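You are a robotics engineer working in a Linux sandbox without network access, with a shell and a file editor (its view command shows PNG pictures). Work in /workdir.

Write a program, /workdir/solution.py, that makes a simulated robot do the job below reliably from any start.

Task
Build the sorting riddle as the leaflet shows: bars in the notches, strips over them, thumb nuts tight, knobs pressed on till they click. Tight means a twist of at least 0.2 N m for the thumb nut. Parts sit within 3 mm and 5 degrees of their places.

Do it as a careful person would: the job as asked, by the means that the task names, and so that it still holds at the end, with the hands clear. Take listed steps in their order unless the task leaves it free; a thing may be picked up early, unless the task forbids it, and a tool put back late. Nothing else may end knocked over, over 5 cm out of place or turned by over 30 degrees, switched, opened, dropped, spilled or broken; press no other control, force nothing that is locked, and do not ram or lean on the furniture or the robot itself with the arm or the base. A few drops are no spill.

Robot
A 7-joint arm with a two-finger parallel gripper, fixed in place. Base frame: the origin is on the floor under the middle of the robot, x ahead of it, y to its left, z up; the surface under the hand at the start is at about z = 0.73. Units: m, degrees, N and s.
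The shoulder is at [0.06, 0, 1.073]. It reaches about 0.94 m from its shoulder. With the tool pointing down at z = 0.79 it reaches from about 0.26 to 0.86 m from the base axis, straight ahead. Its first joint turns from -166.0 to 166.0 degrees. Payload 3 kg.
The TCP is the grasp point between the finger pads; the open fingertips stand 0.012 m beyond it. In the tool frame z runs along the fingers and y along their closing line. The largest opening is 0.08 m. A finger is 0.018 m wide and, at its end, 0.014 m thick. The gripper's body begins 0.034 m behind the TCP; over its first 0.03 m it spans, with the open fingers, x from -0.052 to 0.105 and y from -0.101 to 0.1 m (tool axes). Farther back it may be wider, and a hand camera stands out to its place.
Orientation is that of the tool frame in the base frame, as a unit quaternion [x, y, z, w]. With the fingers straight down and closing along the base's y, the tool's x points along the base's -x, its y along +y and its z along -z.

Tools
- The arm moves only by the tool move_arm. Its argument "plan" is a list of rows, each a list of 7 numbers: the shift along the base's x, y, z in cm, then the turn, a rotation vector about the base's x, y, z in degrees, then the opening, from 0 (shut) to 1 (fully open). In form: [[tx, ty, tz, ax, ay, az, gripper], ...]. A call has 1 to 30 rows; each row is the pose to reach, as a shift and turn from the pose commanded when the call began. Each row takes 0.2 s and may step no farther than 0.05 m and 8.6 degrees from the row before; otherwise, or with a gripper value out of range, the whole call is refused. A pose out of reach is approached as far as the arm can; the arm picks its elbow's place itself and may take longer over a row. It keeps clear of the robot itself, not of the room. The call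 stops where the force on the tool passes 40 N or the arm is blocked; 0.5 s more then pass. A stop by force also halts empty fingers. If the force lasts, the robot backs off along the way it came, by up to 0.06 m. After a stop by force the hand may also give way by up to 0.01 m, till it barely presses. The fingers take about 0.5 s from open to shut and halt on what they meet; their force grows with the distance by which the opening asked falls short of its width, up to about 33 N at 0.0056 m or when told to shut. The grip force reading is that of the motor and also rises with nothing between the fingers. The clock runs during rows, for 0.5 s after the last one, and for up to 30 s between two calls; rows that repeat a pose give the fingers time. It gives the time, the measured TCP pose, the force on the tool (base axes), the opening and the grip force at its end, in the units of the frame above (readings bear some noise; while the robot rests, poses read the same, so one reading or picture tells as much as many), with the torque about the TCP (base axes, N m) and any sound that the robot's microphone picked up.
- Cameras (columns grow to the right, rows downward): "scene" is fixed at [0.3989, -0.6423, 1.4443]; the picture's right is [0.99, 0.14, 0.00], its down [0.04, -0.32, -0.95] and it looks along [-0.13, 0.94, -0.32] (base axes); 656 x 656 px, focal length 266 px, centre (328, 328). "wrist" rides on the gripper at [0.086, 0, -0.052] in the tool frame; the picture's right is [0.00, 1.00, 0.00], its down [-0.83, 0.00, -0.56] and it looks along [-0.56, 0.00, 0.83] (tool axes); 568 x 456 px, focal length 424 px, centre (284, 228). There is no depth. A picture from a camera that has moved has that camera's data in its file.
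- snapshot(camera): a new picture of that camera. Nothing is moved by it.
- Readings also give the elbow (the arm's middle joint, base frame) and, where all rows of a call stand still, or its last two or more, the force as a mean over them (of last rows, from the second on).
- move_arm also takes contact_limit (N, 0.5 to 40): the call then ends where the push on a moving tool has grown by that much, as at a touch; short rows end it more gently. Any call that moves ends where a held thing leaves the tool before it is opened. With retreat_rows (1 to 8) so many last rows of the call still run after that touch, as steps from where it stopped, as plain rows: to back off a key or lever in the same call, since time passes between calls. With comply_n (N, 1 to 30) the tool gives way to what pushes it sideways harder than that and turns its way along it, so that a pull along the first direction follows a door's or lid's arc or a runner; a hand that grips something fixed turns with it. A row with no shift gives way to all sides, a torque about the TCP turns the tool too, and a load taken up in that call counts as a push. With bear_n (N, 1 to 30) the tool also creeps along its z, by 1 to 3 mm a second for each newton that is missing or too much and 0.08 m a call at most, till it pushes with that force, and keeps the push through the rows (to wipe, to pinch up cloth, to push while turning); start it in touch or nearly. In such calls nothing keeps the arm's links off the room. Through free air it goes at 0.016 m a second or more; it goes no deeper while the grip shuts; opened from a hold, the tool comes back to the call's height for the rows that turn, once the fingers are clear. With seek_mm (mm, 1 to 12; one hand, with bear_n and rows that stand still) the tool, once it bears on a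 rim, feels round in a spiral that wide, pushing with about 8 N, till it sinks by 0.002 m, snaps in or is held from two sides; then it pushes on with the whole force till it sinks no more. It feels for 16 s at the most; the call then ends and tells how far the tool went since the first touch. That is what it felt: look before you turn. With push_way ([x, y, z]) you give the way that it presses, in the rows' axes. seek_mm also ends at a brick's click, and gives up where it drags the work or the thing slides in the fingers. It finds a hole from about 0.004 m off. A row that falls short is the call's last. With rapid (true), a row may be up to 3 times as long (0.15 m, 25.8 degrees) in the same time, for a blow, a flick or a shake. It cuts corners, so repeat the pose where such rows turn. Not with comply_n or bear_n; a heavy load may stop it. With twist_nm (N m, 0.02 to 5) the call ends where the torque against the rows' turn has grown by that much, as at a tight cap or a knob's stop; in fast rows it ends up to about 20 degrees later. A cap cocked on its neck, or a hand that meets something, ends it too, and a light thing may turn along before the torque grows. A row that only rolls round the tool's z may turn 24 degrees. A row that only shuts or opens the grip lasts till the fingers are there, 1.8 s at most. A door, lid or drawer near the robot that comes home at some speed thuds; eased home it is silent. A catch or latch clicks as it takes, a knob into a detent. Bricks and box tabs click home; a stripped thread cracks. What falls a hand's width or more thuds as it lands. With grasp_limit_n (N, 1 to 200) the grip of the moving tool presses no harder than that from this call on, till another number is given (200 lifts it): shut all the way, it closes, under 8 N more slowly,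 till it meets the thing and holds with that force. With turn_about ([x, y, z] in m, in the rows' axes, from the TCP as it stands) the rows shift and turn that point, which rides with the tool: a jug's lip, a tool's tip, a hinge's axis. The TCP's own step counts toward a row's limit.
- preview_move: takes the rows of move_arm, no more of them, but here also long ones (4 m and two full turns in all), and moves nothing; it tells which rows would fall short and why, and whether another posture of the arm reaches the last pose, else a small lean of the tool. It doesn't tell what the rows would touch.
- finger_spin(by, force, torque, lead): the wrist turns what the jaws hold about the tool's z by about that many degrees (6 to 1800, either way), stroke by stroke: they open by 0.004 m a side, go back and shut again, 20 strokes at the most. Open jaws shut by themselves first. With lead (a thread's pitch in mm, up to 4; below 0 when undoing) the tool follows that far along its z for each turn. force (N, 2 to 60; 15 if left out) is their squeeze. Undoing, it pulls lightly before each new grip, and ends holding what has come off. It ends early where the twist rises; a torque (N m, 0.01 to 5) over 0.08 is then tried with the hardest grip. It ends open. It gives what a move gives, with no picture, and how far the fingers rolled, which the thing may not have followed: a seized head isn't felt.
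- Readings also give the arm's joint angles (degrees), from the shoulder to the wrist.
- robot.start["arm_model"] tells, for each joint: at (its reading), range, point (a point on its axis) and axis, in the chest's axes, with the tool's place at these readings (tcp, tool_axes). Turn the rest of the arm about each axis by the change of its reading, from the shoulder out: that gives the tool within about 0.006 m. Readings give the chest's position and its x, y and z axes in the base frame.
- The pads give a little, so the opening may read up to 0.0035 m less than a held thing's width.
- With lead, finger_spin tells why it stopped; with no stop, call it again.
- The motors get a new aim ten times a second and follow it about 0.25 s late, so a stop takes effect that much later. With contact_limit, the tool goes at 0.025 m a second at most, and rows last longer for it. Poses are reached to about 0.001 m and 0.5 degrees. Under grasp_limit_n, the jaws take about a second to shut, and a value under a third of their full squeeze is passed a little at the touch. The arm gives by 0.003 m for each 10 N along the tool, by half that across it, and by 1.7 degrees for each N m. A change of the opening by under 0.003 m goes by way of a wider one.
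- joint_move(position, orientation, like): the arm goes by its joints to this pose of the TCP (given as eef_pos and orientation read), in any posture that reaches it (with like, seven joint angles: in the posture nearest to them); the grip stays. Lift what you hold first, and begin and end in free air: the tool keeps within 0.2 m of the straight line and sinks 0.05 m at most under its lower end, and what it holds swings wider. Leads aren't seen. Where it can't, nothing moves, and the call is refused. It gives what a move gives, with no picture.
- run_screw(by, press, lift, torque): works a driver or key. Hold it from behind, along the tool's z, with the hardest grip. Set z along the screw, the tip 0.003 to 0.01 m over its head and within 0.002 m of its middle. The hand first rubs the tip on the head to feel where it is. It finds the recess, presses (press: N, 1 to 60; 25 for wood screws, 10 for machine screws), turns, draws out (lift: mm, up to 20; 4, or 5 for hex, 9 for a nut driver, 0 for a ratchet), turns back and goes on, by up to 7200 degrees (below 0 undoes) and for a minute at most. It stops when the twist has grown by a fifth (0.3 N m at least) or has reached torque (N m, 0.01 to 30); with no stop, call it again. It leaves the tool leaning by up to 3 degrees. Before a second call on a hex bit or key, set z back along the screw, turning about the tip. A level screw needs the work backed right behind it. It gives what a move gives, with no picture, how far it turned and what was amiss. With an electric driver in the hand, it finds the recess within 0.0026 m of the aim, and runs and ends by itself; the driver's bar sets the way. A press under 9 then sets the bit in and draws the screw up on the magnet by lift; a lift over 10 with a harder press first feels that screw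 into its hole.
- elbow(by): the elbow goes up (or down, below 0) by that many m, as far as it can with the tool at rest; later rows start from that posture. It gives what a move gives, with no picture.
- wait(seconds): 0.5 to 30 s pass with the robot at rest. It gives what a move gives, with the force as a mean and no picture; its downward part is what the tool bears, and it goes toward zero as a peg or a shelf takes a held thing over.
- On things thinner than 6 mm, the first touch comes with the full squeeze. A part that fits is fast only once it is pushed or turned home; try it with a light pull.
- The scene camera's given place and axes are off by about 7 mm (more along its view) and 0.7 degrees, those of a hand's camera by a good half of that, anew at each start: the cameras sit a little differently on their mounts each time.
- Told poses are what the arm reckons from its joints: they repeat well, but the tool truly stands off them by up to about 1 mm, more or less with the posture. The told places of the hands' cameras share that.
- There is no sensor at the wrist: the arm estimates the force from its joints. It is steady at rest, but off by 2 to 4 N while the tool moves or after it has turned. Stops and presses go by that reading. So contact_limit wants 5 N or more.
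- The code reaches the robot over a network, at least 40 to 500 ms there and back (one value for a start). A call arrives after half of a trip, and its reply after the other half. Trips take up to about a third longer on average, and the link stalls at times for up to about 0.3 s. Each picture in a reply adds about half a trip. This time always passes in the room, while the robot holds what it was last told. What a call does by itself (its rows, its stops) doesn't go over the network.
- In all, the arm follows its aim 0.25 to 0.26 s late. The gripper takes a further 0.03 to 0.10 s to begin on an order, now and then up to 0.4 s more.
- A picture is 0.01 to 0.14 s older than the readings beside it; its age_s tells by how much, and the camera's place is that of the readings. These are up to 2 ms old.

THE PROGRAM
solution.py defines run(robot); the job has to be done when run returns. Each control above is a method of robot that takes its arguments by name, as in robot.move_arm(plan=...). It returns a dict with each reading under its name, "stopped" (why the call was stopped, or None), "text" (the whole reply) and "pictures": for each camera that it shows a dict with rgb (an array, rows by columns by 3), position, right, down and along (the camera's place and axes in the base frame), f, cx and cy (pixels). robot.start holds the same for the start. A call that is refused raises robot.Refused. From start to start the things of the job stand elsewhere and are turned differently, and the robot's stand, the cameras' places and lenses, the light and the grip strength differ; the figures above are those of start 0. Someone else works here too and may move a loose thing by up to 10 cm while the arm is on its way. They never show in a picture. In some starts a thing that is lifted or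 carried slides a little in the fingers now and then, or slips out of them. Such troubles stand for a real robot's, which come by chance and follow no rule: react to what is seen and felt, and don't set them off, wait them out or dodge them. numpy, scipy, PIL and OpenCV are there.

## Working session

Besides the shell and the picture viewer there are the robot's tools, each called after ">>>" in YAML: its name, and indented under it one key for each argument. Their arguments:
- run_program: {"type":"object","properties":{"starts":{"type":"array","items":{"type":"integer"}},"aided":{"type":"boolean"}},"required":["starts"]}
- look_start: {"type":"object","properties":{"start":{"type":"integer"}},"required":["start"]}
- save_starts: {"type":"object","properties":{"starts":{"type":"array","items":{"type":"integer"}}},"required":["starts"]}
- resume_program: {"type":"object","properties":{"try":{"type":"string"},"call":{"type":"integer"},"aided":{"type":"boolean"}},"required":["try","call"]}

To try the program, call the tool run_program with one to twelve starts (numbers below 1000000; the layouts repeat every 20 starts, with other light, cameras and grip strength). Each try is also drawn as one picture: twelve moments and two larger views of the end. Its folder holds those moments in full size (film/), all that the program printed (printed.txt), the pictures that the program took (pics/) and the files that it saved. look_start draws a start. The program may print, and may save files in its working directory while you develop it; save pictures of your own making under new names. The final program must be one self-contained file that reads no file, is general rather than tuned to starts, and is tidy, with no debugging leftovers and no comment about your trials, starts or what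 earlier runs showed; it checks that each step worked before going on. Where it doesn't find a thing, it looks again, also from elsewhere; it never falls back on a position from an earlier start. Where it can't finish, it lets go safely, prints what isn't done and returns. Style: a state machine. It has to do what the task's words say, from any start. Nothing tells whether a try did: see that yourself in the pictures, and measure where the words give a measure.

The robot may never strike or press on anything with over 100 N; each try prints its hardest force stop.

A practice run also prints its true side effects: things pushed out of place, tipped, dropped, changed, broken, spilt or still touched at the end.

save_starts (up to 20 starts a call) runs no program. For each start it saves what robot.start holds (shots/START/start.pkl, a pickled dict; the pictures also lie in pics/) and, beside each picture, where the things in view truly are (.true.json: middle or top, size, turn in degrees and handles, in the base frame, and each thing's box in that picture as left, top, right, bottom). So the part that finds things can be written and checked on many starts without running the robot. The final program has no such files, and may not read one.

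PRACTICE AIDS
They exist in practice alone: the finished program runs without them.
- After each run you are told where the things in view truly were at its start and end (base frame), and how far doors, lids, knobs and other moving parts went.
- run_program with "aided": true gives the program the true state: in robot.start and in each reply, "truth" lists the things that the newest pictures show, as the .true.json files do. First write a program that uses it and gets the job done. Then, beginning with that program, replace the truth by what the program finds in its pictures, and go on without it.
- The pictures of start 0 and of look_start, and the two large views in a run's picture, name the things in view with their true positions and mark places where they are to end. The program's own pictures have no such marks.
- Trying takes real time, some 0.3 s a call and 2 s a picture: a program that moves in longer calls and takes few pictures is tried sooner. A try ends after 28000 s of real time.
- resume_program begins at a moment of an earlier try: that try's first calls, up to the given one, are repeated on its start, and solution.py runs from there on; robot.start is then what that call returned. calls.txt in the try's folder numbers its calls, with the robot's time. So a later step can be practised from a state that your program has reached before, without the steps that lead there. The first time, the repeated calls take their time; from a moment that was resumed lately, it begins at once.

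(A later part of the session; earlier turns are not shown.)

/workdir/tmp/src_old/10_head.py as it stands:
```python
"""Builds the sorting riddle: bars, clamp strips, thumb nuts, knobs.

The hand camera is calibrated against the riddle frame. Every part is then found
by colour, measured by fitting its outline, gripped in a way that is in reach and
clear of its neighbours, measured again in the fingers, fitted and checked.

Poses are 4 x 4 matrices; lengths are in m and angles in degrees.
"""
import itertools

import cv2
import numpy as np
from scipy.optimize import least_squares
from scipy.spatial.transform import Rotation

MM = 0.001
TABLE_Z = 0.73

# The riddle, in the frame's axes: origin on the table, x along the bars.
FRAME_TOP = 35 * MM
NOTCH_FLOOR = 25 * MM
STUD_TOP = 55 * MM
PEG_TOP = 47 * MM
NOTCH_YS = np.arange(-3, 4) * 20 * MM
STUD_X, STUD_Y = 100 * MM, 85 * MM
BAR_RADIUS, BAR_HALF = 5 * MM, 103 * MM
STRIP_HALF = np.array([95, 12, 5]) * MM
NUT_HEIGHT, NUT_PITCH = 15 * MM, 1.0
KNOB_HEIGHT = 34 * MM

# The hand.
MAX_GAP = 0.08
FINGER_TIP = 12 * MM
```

```bash
cd /workdir && wc -l src/*.py dev/* && cat src/10_head.py src/20_geometry.py src/30_arm.py src/40_camera.py
```

```text
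   32 src/10_head.py
   96 src/20_geometry.py
  133 src/30_arm.py
  171 src/40_camera.py
  199 src/50_shapes.py
  102 src/60_eyes.py
  159 src/70_bench.py
  491 src/80_job.py
    6 dev/b.sh
   34 dev/base.py
   18 dev/dbg.py
   35 dev/e1.py
   10 dev/e10.py
   25 dev/e2.py
   25 dev/e3.py
   19 dev/e4.py
   20 dev/e5.py
   26 dev/e6.py
   49 dev/e7.py
   18 dev/e8.py
   22 dev/e9.py
   61 dev/patch.py
   12 dev/v0.py
 1763 total
"""Builds the sorting riddle: bars, clamp strips, thumb nuts, knobs.

The hand camera sweeps the table and is calibrated against the riddle frame. Each part
is then found by its colour, measured by fitting its outline, gripped in a way that is in
reach and clear of its neighbours, measured again in the fingers, fitted and checked.

Poses are 4 x 4 matrices; lengths are in m and angles in degrees, unless mm are named.
"""
import copy
import itertools
from dataclasses import dataclass
from typing import Callable, NamedTuple, Optional

import cv2
import numpy as np
from scipy.optimize import least_squares
from scipy.spatial.transform import Rotation

MM = 0.001
TABLE_Z = 0.73
MAX_GAP = 0.08
FINGERTIP = 12 * MM     # how far the fingertips stand beyond the TCP


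class Trouble(Exception):
    """A step went wrong in a way that a fresh look and another attempt may mend."""


class GiveUp(Exception):
    """The job cannot be finished."""


# ---------------------------------------------------------------- geometry

def pose(position=(0, 0, 0), rotation=np.eye(3)):
    matrix = np.eye(4)
    matrix[:3, :3], matrix[:3, 3] = rotation, position
    return matrix


def shift(x=0.0, y=0.0, z=0.0):
    return pose((x, y, z))


def turn(x=0.0, y=0.0, z=0.0):
    """The turn by a rotation vector."""
    return pose(rotation=Rotation.from_rotvec([x, y, z], degrees=True).as_matrix())


def inverse(matrix):
    rotation = matrix[:3, :3].T
    return pose(-rotation @ matrix[:3, 3], rotation)


def apply(matrix, points):
    return np.asarray(points) @ matrix[:3, :3].T + matrix[:3, 3]


def rotation_vector(matrix):
    return Rotation.from_matrix(matrix[:3, :3]).as_rotvec(degrees=True)


def difference(start, end):
    """The shift and the turn, in the base's axes, from one pose to another."""
    return end[:3, 3] - start[:3, 3], rotation_vector(end @ inverse(start))


def displaced(start, offset, rotation=(0, 0, 0)):
    """A pose shifted and turned on the spot, in the base's axes."""
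    return pose(start[:3, 3] + offset, turn(*rotation)[:3, :3] @ start[:3, :3])


def raised(start, height):
    return shift(z=height) @ start


def heading(vector):
    return np.degrees(np.arctan2(vector[1], vector[0]))


def unit(vectors):
    return vectors / np.linalg.norm(vectors, axis=-1, keepdims=True)


def distance(a, b):
    """The distance between two poses."""
    return np.linalg.norm(a[:3, 3] - b[:3, 3])


def tilt(matrix):
    """How far a pose's z axis leans from the upright."""
    return np.degrees(np.arccos(np.clip(matrix[2, 2], -1, 1)))


def boxes(*corners):
    """Boxes as an array of lowest and highest corners, from opposite corners in mm."""
    return np.sort(np.array(corners, float), axis=1) * MM


def skin(solid, spacing):
    """Points all over the faces of boxes."""
    faces = []
    for low, high in solid:
        grid = np.stack(np.meshgrid(*[np.linspace(a, b, int((b - a) / spacing) + 2)
                                      for a, b in zip(low, high)]), -1).reshape(-1, 3)
        faces.append(grid[((grid == low) | (grid == high)).any(1)])
    return np.vstack(faces)


def gap_to(points, solid, enough):
    """The least distance from points to boxes, or enough if it is more than that."""
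    near = ((points > solid[:, 0].min(0) - enough) & (points < solid[:, 1].max(0) + enough)).all(1)
    outside = np.maximum(solid[:, 0] - points[near, None], points[near, None] - solid[:, 1])
    return np.linalg.norm(outside.clip(0), axis=2).min(initial=enough)


def hidden(points, eye, solid, margin):
    """Which points lie behind one of the boxes, grown by the margin, seen from the eye."""
    ray = (eye - points)[:, None] + 1e-12
    a = (solid[:, 0] - margin - points[:, None]) / ray
    b = (solid[:, 1] + margin - points[:, None]) / ray
    enter, leave = np.minimum(a, b).max(2), np.maximum(a, b).min(2)
    return ((enter < leave) & (leave > 0) & (enter < 1)).any(1)


DOWN = turn(y=180)


# ---------------------------------------------------------------- the arm

def finger_boxes(gap):
    """The fingers in the tool's axes; they grow thicker towards the palm."""
    inner = gap / 2 / MM
    return boxes(*[((-width, side * inner, front), (width, side * (inner + thickness), back))
                   for side in (1, -1)
                   for width, thickness, front, back in ((9, 14.5, 12, -6), (10, 21, -6, -16), (11, 27, -16, -34))])


HAND_SKIN = np.vstack([
    skin(boxes(((-34, -103, -32), (34, 103, -100)),       # palm
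               ((66, -19, -36), (108, 19, -100)),         # camera
               ((34, -19, -55), (66, 19, -100)),          # its stalk
               ((-54, -45, -42), (-34, 45, -100))), 10 * MM),
    skin(boxes(((-60, -60, -100), (60, 60, -260))), 25 * MM)])
WRIST_SKIN = 0.075 * unit(skin(boxes(((-1, -1, -1), (1, 1, 1))), 0.4 * MM))


class Arm:
    """Moves the tool to poses, and keeps track of the pose last commanded."""

    ROWS_PER_CALL = 24
    ROW_TURN = 8.0
    SPIN_RANGE = (-100.0, 196.0)
    EASY_STRETCH, FULL_STRETCH = 0.700, 0.716

    def __init__(self, robot):
        self.robot = robot
        self.shoulder = np.add(robot.start["chest position"], robot.start["arm_model"]["point"][0])
        self.heard = ""
        self.read(robot.start)
        self.aim = self.tcp
        self.opening = min(self.gap, MAX_GAP)

    def read(self, reply):
        self.reply = reply
        self.tcp = pose(reply["eef_pos"], Rotation.from_quat(reply["orientation"]).as_matrix())
        self.gap = reply["finger_gap"]
        self.force = np.array(reply.get("mean force", reply["ft_force"]))
        self.heard += "".join(line for line in reply.get("text", "").splitlines() if line.startswith("heard"))

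    def follow(self, path, openings=None, **options):
        """Runs through poses a row apart. Returns why it stopped early, or None."""
        steps = list(zip(path, openings or [self.opening] * len(path)))
        for first in range(0, len(steps), self.ROWS_PER_CALL):
            plan = []
            for target, self.opening in steps[first:first + self.ROWS_PER_CALL]:
                offset, rotation = difference(self.aim, target)
                plan.append([float(value) for value in (*offset * 100, *rotation, self.opening / MAX_GAP)])
            self.read(self.robot.move_arm(plan=plan, **options))
            if self.reply["stopped"]:
                self.aim = self.tcp
                return self.reply["stopped"]
            self.aim = target
        return None

    def line(self, start, end, step):
        offset, rotation = difference(start, end)
        count = int(max(np.linalg.norm(offset) / step, np.linalg.norm(rotation) / self.ROW_TURN)) + 1
        return [displaced(start, offset * k / count, rotation * k / count) for k in range(1, count + 1)]

    def move(self, target, step=0.02, **options):
        return self.follow(self.line(self.aim, target, step), **options)

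    def grip(self, gap):
        return self.follow([self.aim], [gap])

    def rest(self):
        self.read(self.robot.wait(seconds=0.5))

    def settle(self, target):
        """Goes to a pose and trims the aim till the tool reads as being there."""
        self.move(target, step=0.01)
        for _ in range(3):
            offset, rotation = difference(self.tcp, target)
            if np.linalg.norm(offset[:2]) < 0.3 * MM and np.linalg.norm(rotation) < 0.2:
                break
            self.move(displaced(self.aim, 0.7 * offset, 0.7 * rotation))

    def seek(self):
        """Feels round for the way on to a stud or peg that the held part bears on."""
        self.read(self.robot.move_arm(plan=[[0.0] * 7] * 3, bear_n=6, seek_mm=3, push_way=[0.0, 0.0, -1.0]))
        self.aim = self.tcp

    def polar(self, tool):
        """A pose as azimuth, radius and height round the shoulder, lean (two values) and spin."""
        reach = tool[:3, 3] - self.shoulder
        azimuth = heading(reach)
        local = turn(z=-azimuth) @ tool @ DOWN
        axis = np.cross([0, 0, 1], local[:3, 2])
        lean = axis / max(np.linalg.norm(axis), 1e-9) * tilt(local)
        least = np.mean(self.SPIN_RANGE) - 180
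        spin = (heading((turn(*-lean) @ local)[:3, 0]) - least) % 360 + least
        return np.array([azimuth, np.hypot(*reach[:2]), tool[2, 3], lean[0], lean[1], spin])

    def from_polar(self, azimuth, radius, height, lean_x=0.0, lean_y=0.0, spin=0.0):
        return (shift(*self.shoulder[:2]) @ turn(z=azimuth) @ shift(radius, 0, height)
                @ turn(lean_x, lean_y) @ turn(z=spin) @ DOWN)

    def spin(self, tool):
        return self.polar(tool)[5]

    def arc(self, start, end, inward=0.0, step=0.035):
        """A path round the shoulder, bowed in towards it, on which the wrist stays within its range."""
        a, b = self.polar(start), self.polar(end)

        def at(share):
            return self.from_polar(*(a + (b - a) * share - [0, inward * np.sin(np.pi * share), 0, 0, 0, 0]))

        steps = [difference(at(k / 8), at((k + 1) / 8)) for k in range(8)]
        rows = 8 * max(max(np.linalg.norm(o) / step, np.linalg.norm(r) / self.ROW_TURN) for o, r in steps)
        return [at(share) for share in np.linspace(0, 1, int(rows) + 2)[1:]]

    def wrist(self, tool):
        """Where the wrist joint is for a pose of the tool."""
        flange, axis = apply(tool, [0, 0, -0.207]), tool[:3, 2]
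        inward = self.shoulder - flange
        return flange + 0.088 * unit(inward - axis * (inward @ axis))

    def stretch(self, tool):
        return np.linalg.norm(self.wrist(tool) - self.shoulder)

    def reaches(self, tool):
        low, high = self.SPIN_RANGE
        return 0.2 < self.stretch(tool) < self.FULL_STRETCH and low < self.spin(tool) < high

    def body(self, tool, gap):
        """Points on the fingers, the hand and the wrist."""
        hand = np.vstack([skin(finger_boxes(gap), 4 * MM), HAND_SKIN])
        return np.vstack([apply(tool, hand), self.wrist(tool) + WRIST_SKIN])


# ---------------------------------------------------------------- pictures

NOMINAL_MOUNT = shift(0.0864, 0, -0.0512) @ turn(y=-34.24) @ turn(z=90)

# Tests on log ratios to the table's colour: red over green, blue over green, brightness.
COLOURS = {
    "table": lambda red, blue, light: (abs(red) < 0.13) & (abs(blue) < 0.13),
    "wood": lambda red, blue, light: (red > 0.3) & (red < 0.7) & (blue < -0.08) & (blue > -0.6) & (light > -0.3),
    "pale": lambda red, blue, light: (red > 0.1) & (red < 0.4) & (blue > 0) & (blue < 0.35) & (light > 0.1),
    "blue": lambda red, blue, light: (red < 0.1) & (blue > 0.33),
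    "brass": lambda red, blue, light: (red > 0.05) & (blue < -0.1 - np.minimum(1.1 * red, 0.55)),
    "red": lambda red, blue, light: (red > 0.7) & (blue > -0.05),
}


class View:
    """A picture of the hand camera, with the tool's pose, the camera's mount and the jaws' gap."""

    def __init__(self, picture, tool, mount, gap):
        self.rgb = picture["rgb"].astype(np.float32)
        self.size = np.array(self.rgb.shape[1::-1])
        self.focal = picture["f"]
        self.centre = np.array([picture["cx"], picture["cy"]]) - 0.5
        self.tool, self.mount, self.gap = tool, mount, gap

    @property
    def pose(self):
        return self.tool @ self.mount

    def pixels(self, points):
        """Projects points that are given in the camera's axes."""
        return points[..., :2] / np.maximum(points[..., 2:], 1e-3) * self.focal + self.centre

    def project(self, points):
        return self.pixels(apply(inverse(self.pose), points))

    def on_level(self, pixels, height):
        """Where the rays through pixels meet a level plane."""
        flat = (np.asarray(pixels, float) - self.centre) / self.focal
        rays = np.concatenate([flat, np.ones_like(flat[..., :1])], -1) @ self.pose[:3, :3].T
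        eye = self.pose[:3, 3]
        return eye + rays * ((height - eye[2]) / np.minimum(rays[..., 2:], -1e-3))

    def shows(self, points, covers, finger_margin):
        """Which points are in the picture, and behind neither a finger nor a cover (pose, boxes)."""
        pixels = self.project(points)
        seen = (pixels > 2).all(1) & (pixels < self.size - 3).all(1)
        for where, solid, margin in [(self.tool, finger_boxes(self.gap), finger_margin),
                                     *[(*cover, 0.5 * MM) for cover in covers]]:
            local = inverse(where)
            seen[seen] = ~hidden(apply(local, points[seen]), apply(local, self.pose[:3, 3]), solid, margin)
        return seen

    def sample(self, pixels):
        return cv2.remap(self.rgb, pixels.astype(np.float32), None, cv2.INTER_CUBIC, borderMode=cv2.BORDER_REPLICATE)

    def edge_pixels(self, points, directions):
        """The pixels and the normals of edge points that are given in the camera's axes."""
        pixels = self.pixels(points)
        along = self.pixels(points + directions * 0.1 * MM) - pixels
        return pixels, unit(along[..., ::-1] * [1, -1] + 1e-9)

    def trace(self, pixels, normals, reach):
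        """The strongest step of colour along each normal: its offset, and whether there is one."""
        offsets = np.arange(-reach - 1, reach + 1.25, 0.5)
        along = normals[:, ::-1] * [1, -1]
        profile = np.mean([self.sample((pixels + along * slide)[:, None] + normals[:, None] * offsets[:, None])
                           for slide in (-1.5, -0.5, 0.5, 1.5)], axis=0)
        steps = np.linalg.norm(profile[:, 2:] - profile[:, :-2], axis=2)
        offsets = offsets[2:-2]
        left, middle, right = steps[:, :-2], steps[:, 1:-1], steps[:, 2:]
        peaks = np.where((middle >= left) & (middle >= right), middle, 0)
        best = (peaks * (1 - 0.5 * (offsets / reach) ** 2)).argmax(1)
        left, middle, right, peaks = (v[np.arange(len(best)), best] for v in (left, middle, right, peaks))
        between = 0.5 * (left - right) / np.minimum(left - 2 * middle + right, -1e-6)
        return offsets[best] + 0.5 * np.clip(between, -1, 1), peaks > 6


def fit(views, outline, place, spread, reaches, covers=()):
    """Fits a thing's outline to the edges in pictures, searching as many pixels as the reaches say.

    outline(eye) gives edge points and their directions in the thing's axes. place(x, view)
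    gives the thing's pose in the camera's axes for the unknowns x, which start at 0 and are
    expected within spread. Returns x and the share of the outline that lies on an edge.
    """
    scaled, share = np.zeros(len(spread)), 0.0
    for reach in reaches:
        matches, expected = [], 0
        for view in views:
            placed = place(scaled * spread, view)
            points, directions = outline(inverse(placed)[:3, 3])
            seen = view.shows(apply(view.pose @ placed, points), covers, (0.5 + 0.1 * reach) * MM)
            if not seen.any():
                continue
            points = points[seen]
            pixels, normals = view.edge_pixels(apply(placed, points), directions[seen] @ placed[:3, :3].T)
            offsets, found = view.trace(pixels, normals, reach)
            slack = 0.9 + 0.2 * MM * view.focal / apply(placed, points)[:, 2]
            matches.append((view, points[found], (pixels + normals * offsets[:, None])[found],
                            normals[found] / slack[found, None]))
            expected += len(points)
        count = sum(len(match[1]) for match in matches)
        if count < 10:
            return scaled * spread, 0.0
        scale, weight = max(reach / 7, 0.35), min(np.sqrt(25 * len(matches) / count), 1)

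        def misses(x):
            return np.concatenate([((view.pixels(apply(place(x * spread, view), points)) - edges) * normals).sum(1)
                                   for view, points, edges, normals in matches])

        def costs(x):
            miss = misses(x) / scale
            return np.concatenate([weight * np.sign(miss) * np.sqrt(np.log1p(miss ** 2)), x])

        scaled = least_squares(costs, scaled, method="lm", max_nfev=25 * len(spread), ftol=1e-5).x
        share = (np.abs(misses(scaled)) < 1).sum() / expected
    return scaled * spread, share


def nudge(x):
    """The pose for a shift in mm and a rotation vector."""
    return shift(*x[:3] * MM) @ turn(*x[3:])


def refine(views, outline, guess, spread, reaches, covers=()):
    """A thing's pose, fitted from a guess that is off by about spread (mm and degrees, its own axes)."""
    x, share = fit(views, outline, lambda x, view: inverse(view.pose) @ guess @ nudge(x),
                   np.array(spread, float), reaches, covers)
    return guess @ nudge(x), share


def scan(views, outline, guess, offsets, covers=()):
    """A thing's pose after the one of some shifts (its own axes) that lays its outline on the most edges."""
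    scores = np.zeros(len(offsets))
    for view in views:
        placed = inverse(view.pose) @ guess
        points, directions = outline(inverse(placed)[:3, 3])
        seen = view.shows(apply(guess, points), covers, 1.5 * MM)
        if seen.any():
            pixels, normals = view.edge_pixels(apply(placed, points[seen] + offsets[:, None]),
                                               directions[seen] @ placed[:3, :3].T)
            steps = np.linalg.norm(view.sample(pixels + 1.5 * normals) - view.sample(pixels - 1.5 * normals), axis=2)
            scores += np.tanh(steps / 40).sum(1)
    return guess @ shift(*offsets[(scores - np.linalg.norm(offsets, axis=1) / (5 * MM)).argmax()])


class Pattern(NamedTuple):
    """How a thing looks from above: rectangles (x0, x1, y0, y1 in mm) of a colour within a plain surround."""
    colour: str
    patches: list
    surround: tuple
    yaws: range
    cell: float = 2 * MM

    def covers(self, rectangle, x, y):
        x0, x1, y0, y1 = np.multiply(rectangle, MM)
        return (x >= x0) & (x <= x1) & (y >= y0) & (y <= y1)

    @property
    def radius(self):
        return np.hypot(max(np.abs(self.surround[:2])), max(np.abs(self.surround[2:]))) * MM

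    def stencil(self, yaw):
        half = int(self.radius / self.cell)
        y, x = np.mgrid[-half:half + 1, -half:half + 1] * self.cell
        x, y, _ = apply(turn(z=-yaw), np.stack([x, y, 0 * x], -1)).transpose(2, 0, 1)
        on = np.any([self.covers(patch, x, y) for patch in self.patches], axis=0)
        off = self.covers(self.surround, x, y) & ~on
        return (on / on.sum() - off / off.sum()).astype(np.float32) / 2
```

```bash
cd /workdir && cat src/50_shapes.py src/60_eyes.py
```

```text
# ---------------------------------------------------------------- shapes (given in mm)

def edges(*segments):
    """Points and directions along straight edges, each given as start, end and count."""
    points = [np.linspace(start, end, count) for start, end, count in segments]
    directions = [np.tile(unit(np.subtract(end, start)), (count, 1)) for start, end, count in segments]
    return np.vstack(points) * MM, np.vstack(directions)


def ring(radius, z, x=0.0):
    """Points and directions of a level circle."""
    count = int(12 + 3 * radius)
    angles = (np.arange(count) + 0.5) * 2 * np.pi / count
    cos, sin, zero = np.cos(angles), np.sin(angles), np.zeros(count)
    return np.c_[x + radius * cos, radius * sin, zero + z] * MM, np.c_[-sin, cos, zero]


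def joined(*outlines):
    return tuple(np.vstack(part) for part in zip(*outlines))


def only(outline, keep):
    return outline[0][keep], outline[1][keep]


def joined_outline(*outlines):
    return lambda eye: joined(*[outline(eye) for outline in outlines])


def placed_outline(outline, where):
    """The outline function of a shape that stands at a pose."""
    def moved(eye):
        points, directions = outline(apply(inverse(where), eye))
        return apply(where, points), directions @ where[:3, :3].T
    return moved


def boxy_outline(all_edges, solid):
    """The outline function of a shape made of boxes."""
    return lambda eye: only(all_edges, ~hidden(all_edges[0], eye, solid, -0.5 * MM))


def turned_outline(profile, creases=()):
    """The outline function of a shape turned about z, from (radius, z) corners, bottom to top.

    The corners named as creases also show where both their faces do, and count as often as named.
    """
    corners = np.array([(0, profile[0][1]), *profile, (0, profile[-1][1])], float)
    normals = unit(np.diff(corners, axis=0)[:, ::-1] * [1, -1])

    def outline(eye):
        eye_radius, eye_z = np.hypot(*eye[:2]) / MM, eye[2] / MM
        pieces = []
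        for corner, below, above in zip(corners[1:], normals, normals[1:]):
            points, directions = ring(*corner)
            sight = np.c_[points[:, :2] @ eye[:2] / (corner[0] * MM ** 2), np.full(len(points), eye_z)] - corner
            faces_seen = (sight @ below > 0).astype(int) + (sight @ above > 0)
            pieces += [only((points, directions), faces_seen == faces)
                       for faces in [1] + [2] * creases.count(tuple(corner))]
        for low, high, (outward, upward) in zip(corners, corners[1:], normals):
            bound = outward * low[0] - upward * (eye_z - low[1])
            if abs(bound) < outward * eye_radius:
                for side in (1, -1):
                    around = turn(z=heading(eye) + side * np.degrees(np.arccos(bound / outward / eye_radius)))
                    ends = apply(around, np.insert([0.97 * low + 0.03 * high, 0.03 * low + 0.97 * high], 1, 0, 1))
                    pieces.append(edges((*ends, int(1.5 * np.sqrt(np.linalg.norm(high - low)) ** 1.2) + 1)))
        points, directions = joined(*pieces)
        ray = points[:, None] / MM + unit(eye - points)[:, None] * np.arange(1.5, 36, 1.5)[:, None]
        radii = np.interp(ray[..., 2], corners[:, 1], corners[:, 0], left=0, right=0)
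        return only((points, directions), (np.hypot(ray[..., 0], ray[..., 1]) > radii - 0.3).all(1))

    return outline


def turned_solid(*steps):
    """Boxes that roughly fill upright cylinders, each given as radius, lowest and highest z."""
    return boxes(*[((-x * radius, -y * radius, low), (x * radius, y * radius, high))
                   for radius, low, high in steps for x, y in ((1, 0.4), (0.8, 0.8), (0.4, 1))])


SIGNS = list(itertools.product((1, -1), repeat=2))

# The frame: its origin is on the table, and its x runs along the bars.
FRAME_TOP = 35 * MM
FRAME_SOLID = boxes(*[box for s in (1, -1) for box in (
    ((-112, s * 75, 0), (112, s * 95, 35)),                                             # rail
    ((s * 88, -95, 0), (s * 112, 95, 25)),                                              # end piece
    ((s * 104, -95, 0), (s * 112, 95, 35)),
    ((s * 88, 65.3, 0), (s * 112, 95, 35)),
    ((s * 88, -65.3, 0), (s * 112, -95, 35)),
    *[((s * 88, y - 4.7, 0), (s * 112, y + 4.7, 32.5)) for y in range(-50, 51, 20)],    # teeth
    *[((s * 88, y - 2.1, 0), (s * 112, y + 2.1, 35)) for y in range(-50, 51, 20)],
    ((-80, s * 95, 0), (80, s * 116, 14)),                                              # battens
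    ((s * 112, -68, 0), (s * 133, 68, 14)),
    ((-3, s * 82, 35), (3, s * 88, 49)),                                                # peg
    ((s * 97, 82, 35), (s * 103, 88, 55)),                                              # studs
    ((s * 97, -82, 35), (s * 103, -88, 55)))])
FRAME_RIM = edges(*[edge for s in (1, -1) for edge in (
    ((-86, s * 94.7, 34.7), (86, s * 94.7, 34.7), 56),
    ((90, s * 95, 35), (110, s * 95, 35), 8),
    ((-90, s * 95, 35), (-110, s * 95, 35), 8),
    ((s * 112, -93, 35), (s * 112, 93, 35), 62),
    ((-86, s * 75.3, 34.7), (86, s * 75.3, 34.7), 56),
    ((-84, s * 75, 0), (84, s * 75, 0), 20),
    ((s * 88, -71, 0), (s * 88, 71, 0), 20))])
FRAME_DETAIL = edges(*[edge for s, t in SIGNS for edge in (
    ((s * 112, t * 95, 3), (s * 112, t * 95, 32), 8),
    *[((s * 104, y + t, 35), (s * 104, y + 3 * t, 35), 2) for y in range(-60, 61, 20)],
    *[((s * 88, y + t, 25), (s * 88, y + 3 * t, 25), 2) for y in range(-60, 61, 20)],
    *[((s * 91, y + t * 7.9, 35), (s * 101, y + t * 7.9, 35), 3) for y in range(-60, 61, 20)],
    *[((s * 91, y + t * 5.3, 32.5), (s * 101, y + t * 5.3, 32.5), 3) for y in range(-60, 61, 20)])])
stud_outline = turned_outline([(2.85, 35), (2.85, 53), (2, 55)], creases=[(2, 55)])
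peg_outline = turned_outline([(2.85, 35), (2.85, 47), (1.7, 49)], creases=[(1.7, 49)])
frame_rim = boxy_outline(FRAME_RIM, FRAME_SOLID)
frame_outline = joined_outline(boxy_outline(joined(FRAME_RIM, FRAME_DETAIL), FRAME_SOLID),
                               *[placed_outline(stud_outline, shift(s * 100 * MM, t * 85 * MM)) for s, t in SIGNS],
                               *[placed_outline(peg_outline, shift(y=s * 85 * MM)) for s in (1, -1)])
FRAME_PATTERN = Pattern("wood", [(-112, 112, 75, 95), (-112, 112, -95, -75), (88, 112, -95, 95), (-112, -88, -95, 95)],
                        (-125, 125, -108, 108), range(0, 180, 3), 3 * MM)

# The leaflet: its origin is the middle of its lower edge; y runs up the board, which leans back.
LEAFLET_LEAN = turn(x=60)
LEAFLET_SOLID = boxes(((-215, -60, -200), (215, 300, 1)))
LEAFLET_EDGES = edges(((-205, 0, 0), (205, 0, 0), 60), *[((x, 5, 0), (x, 290, 0), 40) for x in (-210, 210)])
LEAFLET_PATTERN = Pattern("pale", [(-210, 210, 0, 50)], (-250, 250, -40, 50), range(0, 360, 3), 5 * MM)

# The bars' rest: its origin is on the table, and its x runs along the bars.
REST_SOLID = boxes(((-75, -122, 0), (75, 122, 8)), *[((s * 60, -122, 0), (s * 70, 122, 22)) for s in (1, -1)])
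REST_HEIGHT = 18 * MM


class Kind(NamedTuple):
    """A kind of part. Its origin is its middle; a long part lies along x, a round one stands along z."""
    name: str
    size: np.ndarray
    outline: Callable
    solid: np.ndarray
    pattern: Pattern
    depth: float        # how far its middle lies beyond the TCP when it is held
    hover: float        # how high over its seat it is lined up

    @property
    def long(self):
        return self.size[0] > 2 * self.size[1]

    @property
    def ends(self):
        return np.outer([-0.5, 0.5], [self.size[0], 0, 0] if self.long else [0, 0, self.size[2]])


STRIP_SOLID = boxes(((-95, -12, -5), (95, 12, 5)))
STRIP_EDGES = joined(edges(*[edge for s, t in SIGNS for edge in (
    ((-93, s * 12, t * 5), (93, s * 12, t * 5), 40),
    ((s * 95, -10.5, t * 5), (s * 95, 10.5, t * 5), 10))]))

BAR = Kind("bar", np.array([206, 10, 10]) * MM,
           placed_outline(turned_outline([(4, -103), (5, -102), (5, 102), (4, 103)],
                                         creases=[(5, -102), (5, 102)] + 3 * [(4, -103), (4, 103)]), turn(y=90)),
           boxes(((-103, -5, -3), (103, 5, 3)), ((-103, -3, -5), (103, 3, 5))),
           Pattern("pale", [(-103, 103, -4, 4)], (-115, 115, -14, 14), range(0, 180, 2)), 8 * MM, 22 * MM)
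STRIP = Kind("clamp strip", np.array([190, 24, 10]) * MM,
             boxy_outline(STRIP_EDGES, STRIP_SOLID), STRIP_SOLID,
             Pattern("blue", [(-95, 95, -12, 12)], (-107, 107, -22, 22), range(0, 180, 2)), 9 * MM, 26 * MM)
NUT = Kind("thumb nut", np.array([26, 26, 15]) * MM,
           turned_outline([(7, -7.5), (7, -2.5), (13.6, -2.5), (13.6, 7), (13.2, 7.5), (3, 7.5)],
                          creases=[(13.2, 7.5), (3, 7.5)]),
           turned_solid((13, -7.5, 7.5)),
           Pattern("brass", [(-11, 11, -11, 11)], (-21, 21, -21, 21), range(1)), 7.5 * MM, 21 * MM)
KNOB = Kind("knob", np.array([28, 28, 34]) * MM,
            turned_outline([(9.1, -17), (9.1, -1), (13.9, 3), (13.9, 14), (12.9, 16), (10.9, 17)]),
            turned_solid((9.5, -17, 0), (14, 0, 17)),
            Pattern("red", [(-12, 12, -12, 12)], (-24, 24, -24, 24), range(1)), 12 * MM, 25 * MM)


@dataclass(eq=False)
class Seat:
    """A part's place in the riddle, in the frame's axes."""
    kind: Kind
    place: np.ndarray
    name: str


@dataclass(eq=False)
class Part:
    kind: Kind
    pose: np.ndarray
    seat: Optional[Seat] = None


def riddle_seats():
    """All places, in the leaflet's order."""
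    places = [(BAR, [shift(0, y * MM, 30 * MM) for y in range(-60, 61, 20)]),
              (STRIP, [shift(s * 100 * MM, 0, 40 * MM) @ turn(z=90) for s in (1, -1)]),
              (NUT, [shift(s * 100 * MM, t * 85 * MM, 52.8 * MM) for s, t in ((1, 1), (-1, -1), (1, -1), (-1, 1))]),
              (KNOB, [shift(0, s * 85 * MM, 52.3 * MM) for s in (1, -1)])]
    return [Seat(kind, place, f"{kind.name} {number}")
            for kind, poses in places for number, place in enumerate(poses, 1)]


# ---------------------------------------------------------------- seeing

LEVEL_GRID = np.mgrid[-3:3:31j, -3:3:31j, 0:1].reshape(3, -1).T


def measure(views, kind, guess, spread, covers=()):
    """A part's pose from a guess that is off by about spread, and the share of its outline that fits."""
    if kind.long:
        reach = max(2.5 * spread[1] * MM * view.focal / distance(view.pose, guess) for view in views) + 2
        guess, _ = refine(views, kind.outline, guess, spread, (reach, reach / 2 + 1), covers)
        offsets = np.linspace(-4, 4, 161)[:, None] * [spread[0], 0, 0]
    else:
        offsets = LEVEL_GRID * spread[:3]
    guess = scan(views, kind.outline, guess, offsets * MM, covers)
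    return refine(views, kind.outline, guess, spread, (3, 2) if kind.long else (5, 3, 2), covers)


class Eyes:
    """Takes pictures with the hand camera and finds things in them."""

    def __init__(self, arm):
        self.arm = arm
        self.mount = NOMINAL_MOUNT
        self.table_colour = None

    def look(self):
        self.arm.rest()
        picture = self.arm.robot.snapshot(camera="wrist")["pictures"]["wrist"]
        return View(picture, self.arm.tcp, self.mount, self.arm.gap)

    def learn_table_colour(self, views):
        pixels = np.vstack([view.rgb[::4, ::4].reshape(-1, 3) for view in views]) + 2
        green = (pixels[:, 1] > 1.04 * pixels[:, 0]) & (pixels[:, 1] > 1.02 * pixels[:, 2])
        self.table_colour = np.median(pixels[green] if green.any() else pixels, axis=0)

    def mask(self, view, colour):
        red, green, blue = np.log((cv2.blur(view.rgb, (2, 2)) + 2) / self.table_colour).transpose(2, 0, 1)
        return COLOURS[colour](red - green, blue - green, green).astype(np.float32)

    def silhouette(self, view, colour):
        """A copy of the view that shows only where the colour is."""
        plain = copy.copy(view)
        plain.rgb = np.dstack([cv2.GaussianBlur(self.mask(view, colour), (0, 0), 1.2) * 100] * 3)
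        return plain

    def evidence(self, views, colour, points, covers=()):
        """For a grid of points on one level: 1 where the colour shows, -1 where not, 0 where unseen."""
        total = seen_by = 0
        for view in views:
            coarse = np.mgrid[0:view.size[1]:6, 0:view.size[0]:6][::-1].transpose(1, 2, 0) + 2.5
            open_sight = view.shows(view.on_level(coarse.reshape(-1, 2), points[0, 0, 2]), covers, 3 * MM)
            open_sight = cv2.resize(open_sight.reshape(coarse.shape[:2]).astype(np.float32), view.size.tolist())
            layers = np.dstack([(2 * self.mask(view, colour) - 1) * open_sight, open_sight])
            layers = cv2.remap(layers, view.project(points).astype(np.float32), None, cv2.INTER_LINEAR)
            total, seen_by = total + layers[..., 0], seen_by + layers[..., 1]
        return total / np.maximum(seen_by, 1)

    def sightings(self, views, pattern, height, covers=(), count=1, least=0.3):
        """Poses on a level plane at which the pictures match a pattern, best first."""
        corners = np.vstack([view.on_level(np.array(SIGNS).clip(0) * view.size, height) for view in views])
        corners = (corners - self.arm.shoulder)[:, :2].clip(-1.1, 1.1) + self.arm.shoulder[:2]
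        (x0, y0), (x1, y1) = corners.min(0), corners.max(0)
        y, x = np.mgrid[y0:y1:pattern.cell, x0:x1:pattern.cell]
        points = np.dstack([x, y, np.full_like(x, height)])
        field = self.evidence(views, pattern.colour, points, covers)
        scores, yaws = np.full(x.shape, -1.0), np.zeros(x.shape)
        for yaw in pattern.yaws:
            score = cv2.filter2D(field, -1, pattern.stencil(yaw), borderType=cv2.BORDER_CONSTANT)
            yaws[score > scores] = yaw
            scores = np.maximum(scores, score)
        found = []
        while len(found) < count and scores.max() > least:
            peak = np.unravel_index(scores.argmax(), scores.shape)
            found.append(shift(*points[peak]) @ turn(z=yaws[peak]))
            local = apply(inverse(found[-1]), points)
            scores[pattern.covers(pattern.surround, local[..., 0], local[..., 1])] = -1
        return found

    def calibrate(self, views, frame):
        """Fits the camera's mount and the frame's pose together. Returns that pose and the fit's share."""
        middle = shift(z=FRAME_TOP)
        marks = [(view, view.project(seen[:3, 3])) for view in views
                 for seen in self.sightings([view], FRAME_PATTERN, (frame @ middle)[2, 3], least=0.45)]
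        spread = np.array([4, 4, 4, 0.5, 0.5, 0.5, 10, 10, 0.4, 0, 0, 2])

        def place(x, view):
            return inverse(view.tool @ self.mount @ nudge(x[:6])) @ frame @ nudge(x[6:])

        def misses(x):
            return np.concatenate([x, *[(view.pixels((place(x * spread, view) @ middle)[:3, 3]) - pixel) / 3
                                        for view, pixel in marks]])

        x = least_squares(misses, np.zeros(12), loss="soft_l1").x * spread
        for outline, reaches in ((None, ()), (frame_rim, (12, 8, 5)), (frame_outline, (3, 2))):
            if outline:
                x, share = fit(views, outline, place, spread, reaches)
            self.mount, frame = self.mount @ nudge(x[:6]), frame @ nudge(x[6:])
            for view in views:
                view.mount = self.mount
        return frame, share
```

```bash
cd /workdir && cat src/70_bench.py; cat dev/b.sh dev/patch.py
```

```text
# ---------------------------------------------------------------- planning

class Bench:
    """What is known of the things on the table."""

    def __init__(self):
        self.frame = self.leaflet = self.rest = None
        self.level = TABLE_Z
        self.parts = []

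    def loose(self, kind):
        return [part for part in self.parts if part.kind is kind and part.seat is None]

    def follow_frame(self):
        for part in self.parts:
            if part.seat:
                part.pose = self.frame @ part.seat.place

    def fixtures(self):
        things = ((self.frame, FRAME_SOLID), (self.leaflet, LEAFLET_SOLID), (self.rest, REST_SOLID))
        return [thing for thing in things if thing[0] is not None]

    def solids(self, but=None):
        return self.fixtures() + [(part.pose, part.kind.solid) for part in self.parts if part is not but]

    def clearance(self, points, but=None, enough=0.02):
        """How near points come to any thing but one part."""
        return min([enough] + [gap_to(apply(inverse(where), points), solid, enough)
                               for where, solid in self.solids(but)])


class Grip(NamedTuple):
    """A way to take a part: the part's pose is first turned round in itself, then the tool goes to hold."""
    part: Part
    around: np.ndarray
    hold: np.ndarray
    jaws: float

    @property
    def tool(self):
        return self.part.pose @ self.around @ self.hold


def ways_to_hold(kind):
    """Cost, turn of the part in itself and the tool's pose on it, cheapest first."""
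    ways = []
    if kind.long:
        # Off the middle, so that the camera sees the part's near end.
        for flip, offset, roll, pitch in itertools.product(
                (0, 180), (66, 57, 48, 39, 30, 18), (0, 7, -7, 13, -13, 19, -19), (0, 10, -10)):
            ways.append(((66 - offset) / 7 + abs(roll) / 3 + abs(pitch), turn(z=flip) @ turn(x=roll),
                         shift(offset * MM - kind.size[0] / 2) @ turn(y=pitch) @ DOWN @ shift(z=-kind.depth)))
    else:
        for spin, lean in itertools.product(range(0, 360, 15), (0, 10, 20, 28, 34, 40, 45, -10, -20)):
            ways.append((12 * bool(lean) + abs(lean) / 5, turn(z=spin),
                         shift(z=kind.depth - 5 * MM) @ turn(y=lean) @ DOWN @ shift(z=-5 * MM)))
    return sorted(ways, key=lambda way: way[0])


class Planner:
    """Chooses grips, poses and paths that are in reach and keep clear of things."""

    BEST_SPIN = 120.0

    def __init__(self, arm, bench):
        self.arm, self.bench = arm, bench
        self.failed_poses = []

    def strain(self, tool, jaws, part):
        """The cost of having the tool at a pose; infinite if it is out of reach or touches something."""
        if not self.arm.reaches(tool):
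            return np.inf
        body = self.arm.body(tool, jaws)
        clearance = self.bench.clearance(body, part)
        if clearance < 0.8 * MM or body[:, 2].min() < self.bench.level:
            return np.inf
        failures = sum(distance(tool, pose_) < 6 * MM and np.linalg.norm(difference(tool, pose_)[1]) < 25
                       for pose_ in self.failed_poses)
        return (max(self.arm.stretch(tool) - self.arm.EASY_STRETCH, 0) / (1.5 * MM)
                + max(3.5 * MM - clearance, 0) / (0.2 * MM) + max(10 * MM - clearance, 0) / (4 * MM)
                + abs(self.arm.spin(tool) - self.BEST_SPIN) / 100 + 8 * failures)

    def grip(self, parts):
        """The best grip on any of some parts, or None."""
        best, least = None, np.inf
        for cost, around, hold in ways_to_hold(parts[0].kind):
            for part, (spare, extra) in itertools.product(parts, ((12 * MM, 0), (7 * MM, 2))):
                price = cost + extra + np.linalg.norm(part.pose[:3, 3] - self.arm.shoulder)
                if price >= least:
                    continue
                grip = Grip(part, around, hold, part.kind.size[1] + spare)
                tips = apply(grip.tool, skin(finger_boxes(grip.jaws), 1.0))[:, 2].min()
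                lifted = raised(grip.tool, max(self.bench.level + 1.3 * MM - tips, 0))
                price += self.strain(lifted, grip.jaws, part)
                if price < least:
                    best, least = grip._replace(hold=inverse(part.pose @ around) @ lifted), price
        return best

    def turn_at_seat(self, seat, part, held):
        """The best of the turns in which a held part fits its seat, or None."""
        def cost(around):
            tool = raised(self.bench.frame @ seat.place @ around @ inverse(held), 0.6 * seat.kind.hover)
            return self.strain(tool, part.kind.size[1] + 12 * MM, part)

        best = min((turn(z=angle) for angle in range(0, 360, 180 if seat.kind.long else 15)), key=cost)
        return best if np.isfinite(cost(best)) else None

    def free_places(self, part):
        """Poses with room all round for a part to be set down in, within easy reach, nearest first."""
        kind = part.kind
        grid = part.pose[:2, 3] + np.mgrid[-15:16, -15:16].reshape(2, -1).T * 0.025
        reach = np.linalg.norm(grid - self.arm.shoulder[:2], axis=1)
        grid = grid[(reach > 0.38) & (reach < 0.75)]
        footprint = skin(kind.solid, 0.02)
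        for x, y in sorted(grid, key=lambda spot: np.linalg.norm(spot - part.pose[:2, 3])):
            yaw = heading(part.pose[:, 0]) + heading([x, y] - self.arm.shoulder[:2]) - self.arm.polar(part.pose)[0]
            place = shift(x, y, self.bench.level + kind.size[2] / 2) @ turn(z=yaw)
            if self.bench.clearance(apply(place, footprint), part, enough=0.04) > 0.03:
                yield place

    def route(self, target, part=None, held=None):
        """The lowest clear path to a pose: up, round the shoulder and down. None if there is none."""
        start, jaws = self.arm.aim, max(self.arm.gap, self.arm.opening)
        load = np.empty((0, 3)) if held is None else apply(held, skin(part.kind.solid, 6 * MM))

        def clear(tool):
            points = np.vstack([self.arm.body(tool, jaws), apply(tool, load)])
            return (self.arm.stretch(tool) < self.arm.FULL_STRETCH and points[:, 2].min() > self.bench.level + 0.011
                    and self.bench.clearance(points, None if held is None else part) > 0.011)

        for rise, inward in itertools.product((0, 0.012, 0.025, 0.04, 0.06, 0.08, 0.11, 0.15, 0.2), (0, 0.06, 0.14)):
            height = max(start[2, 3], target[2, 3]) + rise
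            up, over = raised(start, height - start[2, 3]), raised(target, height - target[2, 3])
            if all(clear(tool) for tool in [up, *self.arm.arc(up, over, inward, step=0.015)]):
                return (self.arm.line(start, up, 0.025) + self.arm.arc(up, over, inward)
                        + self.arm.line(over, target, 0.025))
        return None

    def viewpoint(self, point, spin, mount, away):
        """A pose of the tool from which the camera looks at a point, or None."""
        for lean in (10, 0, 20, -12, 30):
            tool = turn(z=heading(point - self.arm.shoulder) + spin) @ turn(y=lean) @ DOWN
            tool = pose(point, (tool @ mount)[:3, :3]) @ shift(z=-away) @ inverse(mount)
            if self.arm.reaches(tool) and self.bench.clearance(self.arm.body(tool, MAX_GAP)) > 0.015:
                return tool
        return None

    def stroke_range(self, tool, jaws, part):
        """How far the tool may roll back and on from a pose, in whole rows of a stroke."""
        def room(step):
            rows, spin = 0, self.arm.spin(tool)
            while -85 < spin - step * (rows + 1) < 180 and self.bench.clearance(
                    self.arm.body(tool @ turn(z=step * (rows + 1)), jaws), part) > 6 * MM:
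                rows += 1
            return rows

        return room(-STROKE_ROW), room(STROKE_ROW)


#!/bin/bash
# b.sh [clean | extra python line]
cd /workdir
cat src/*.py > tmp/clean.py
if [ "$1" = clean ]; then cat src/*.py > solution.py; else (cat src/*.py dev/patch.py; echo "$1") > solution.py; fi
python3 -c "import solution"


# ======== dev instrumentation (not in the final file)
import pickle, time, sys, traceback
np.set_printoptions(precision=1,suppress=True,linewidth=170)
LOG=[]; J=[None]; T0=time.time(); OUT=[]
def say(*a):
    j=J[0]; OUT.append('%5.0f '%(j.arm.reply['clock'] if j else 0)+' '.join(str(x) for x in a))
_print=print
def print(*a): _print(*a); say('!!',*a)
_look=Eyes.look
def look(self):
    v=_look(self); j=J[0]; b=j.bench
    LOG.append(dict(state=STATE[0],seat=j.seat and j.seat.name,jpg=cv2.imencode('.png',v.rgb.astype(np.uint8))[1],f=v.focal,tcp=v.tool,gap=v.gap,mount=v.mount,frame=b.frame,leaflet=b.leaflet,rest=b.rest,held=j.held,
        parts=[(p.kind.name,p.pose.copy(),p.seat and p.seat.name,p is j.part) for p in b.parts],table=self.table_colour,clock=self.arm.reply['clock'],joints=self.arm.reply['joint angles']))
    v.index=len(LOG)-1
    return v
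Eyes.look=look
_measure=measure
def measure(views,kind,guess,spread,covers=()):
    P,sh=_measure(views,kind,guess,spread,covers); d=inverse(guess)@P; SH.append(sh)
    if STATE[0] not in('take_stock',): say('   fit',kind.name,'v%d'%views[-1].index,'n%d'%len(views),d[:3,3]*1000,rotation_vector(d),'%.2f'%sh)
    return P,sh
_gf=Job.gauge_frame
def gf(self,views):
    F=self.bench.frame; _gf(self,views); d=inverse(F)@self.bench.frame; say('   frame',d[:3,3]*1000,rotation_vector(d)[2].round(2))
Job.gauge_frame=gf
SH=[]; TQ=[]
_read=Arm.read
def read(self,reply):
    _read(self,reply)
    if STATE[0]=='tighten': TQ.append('%.1f:%.2f'%(self.gap*1000,reply['wrist_torque'][2]))
    h=[l for l in reply.get('text','').split('\n') if l.startswith('heard')]
    if J[0] and (reply.get('stopped') or h): say('   stop',(reply.get('stopped') or '').replace('stopped in row','r').replace('the force on the tool changed by as much as was aske','touch|').split('|')[0][:90],h,self.tcp[:3,3]*1000,'F',self.force,'gap',self.gap)
Arm.read=read
_lower=Job.lower
def lower(self,h):
    r=_lower(self,h); say('   lowered to %.1f'%(r*1000),'F',self.arm.force); return r
Job.lower=lower
STATE=['']
STOP_AT=None
def wrap(name):
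    f=getattr(Job,name)
    def g(self,*a):
        STATE[0]=name; say(name,self.seat.name if self.seat else '','t%.0f'%(time.time()-T0))
        if name==STOP_AT: return None
        r=f(self,*a)
        if name=='pick' and self.held is not None: say('   held',self.held[:3,3]*1000,rotation_vector(DOWN@self.held),'gap',self.arm.gap,self.arm.reply['grip_force'],'polar',self.arm.polar(self.arm.tcp)[[0,3,4,5]],'stretch %.3f'%self.arm.stretch(self.arm.tcp))
        if name=='tighten': say('   twist',len(TQ),*TQ[-13:]); TQ.clear()
        if name=='calibrate': d=inverse(NOMINAL_MOUNT)@self.eyes.mount; say('   mount',d[:3,3]*1000,rotation_vector(d),'frame',self.bench.frame[:3,3]*1000,heading(self.bench.frame[:,0]))
        if name=='take_stock':
            for p in self.bench.parts: say('   part',p.kind.name,p.pose[:3,3]*1000)
        return r
    setattr(Job,name,g)
for n in 'survey calibrate take_stock pick park carry line_up lay_bar lay_strip start_nut tighten press_knob check_seat feel_top inspect nudge_bar recover search'.split(): wrap(n)
def run(robot):
    j=Job(robot); J[0]=j
    try: j.run()
    except Exception: print(traceback.format_exc())
    finally:
        pickle.dump(LOG,open('log.pkl','wb')); open('trace.txt','w').write('\n'.join(OUT)+'\n'); _print('real %.0f s'%(time.time()-T0))
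```

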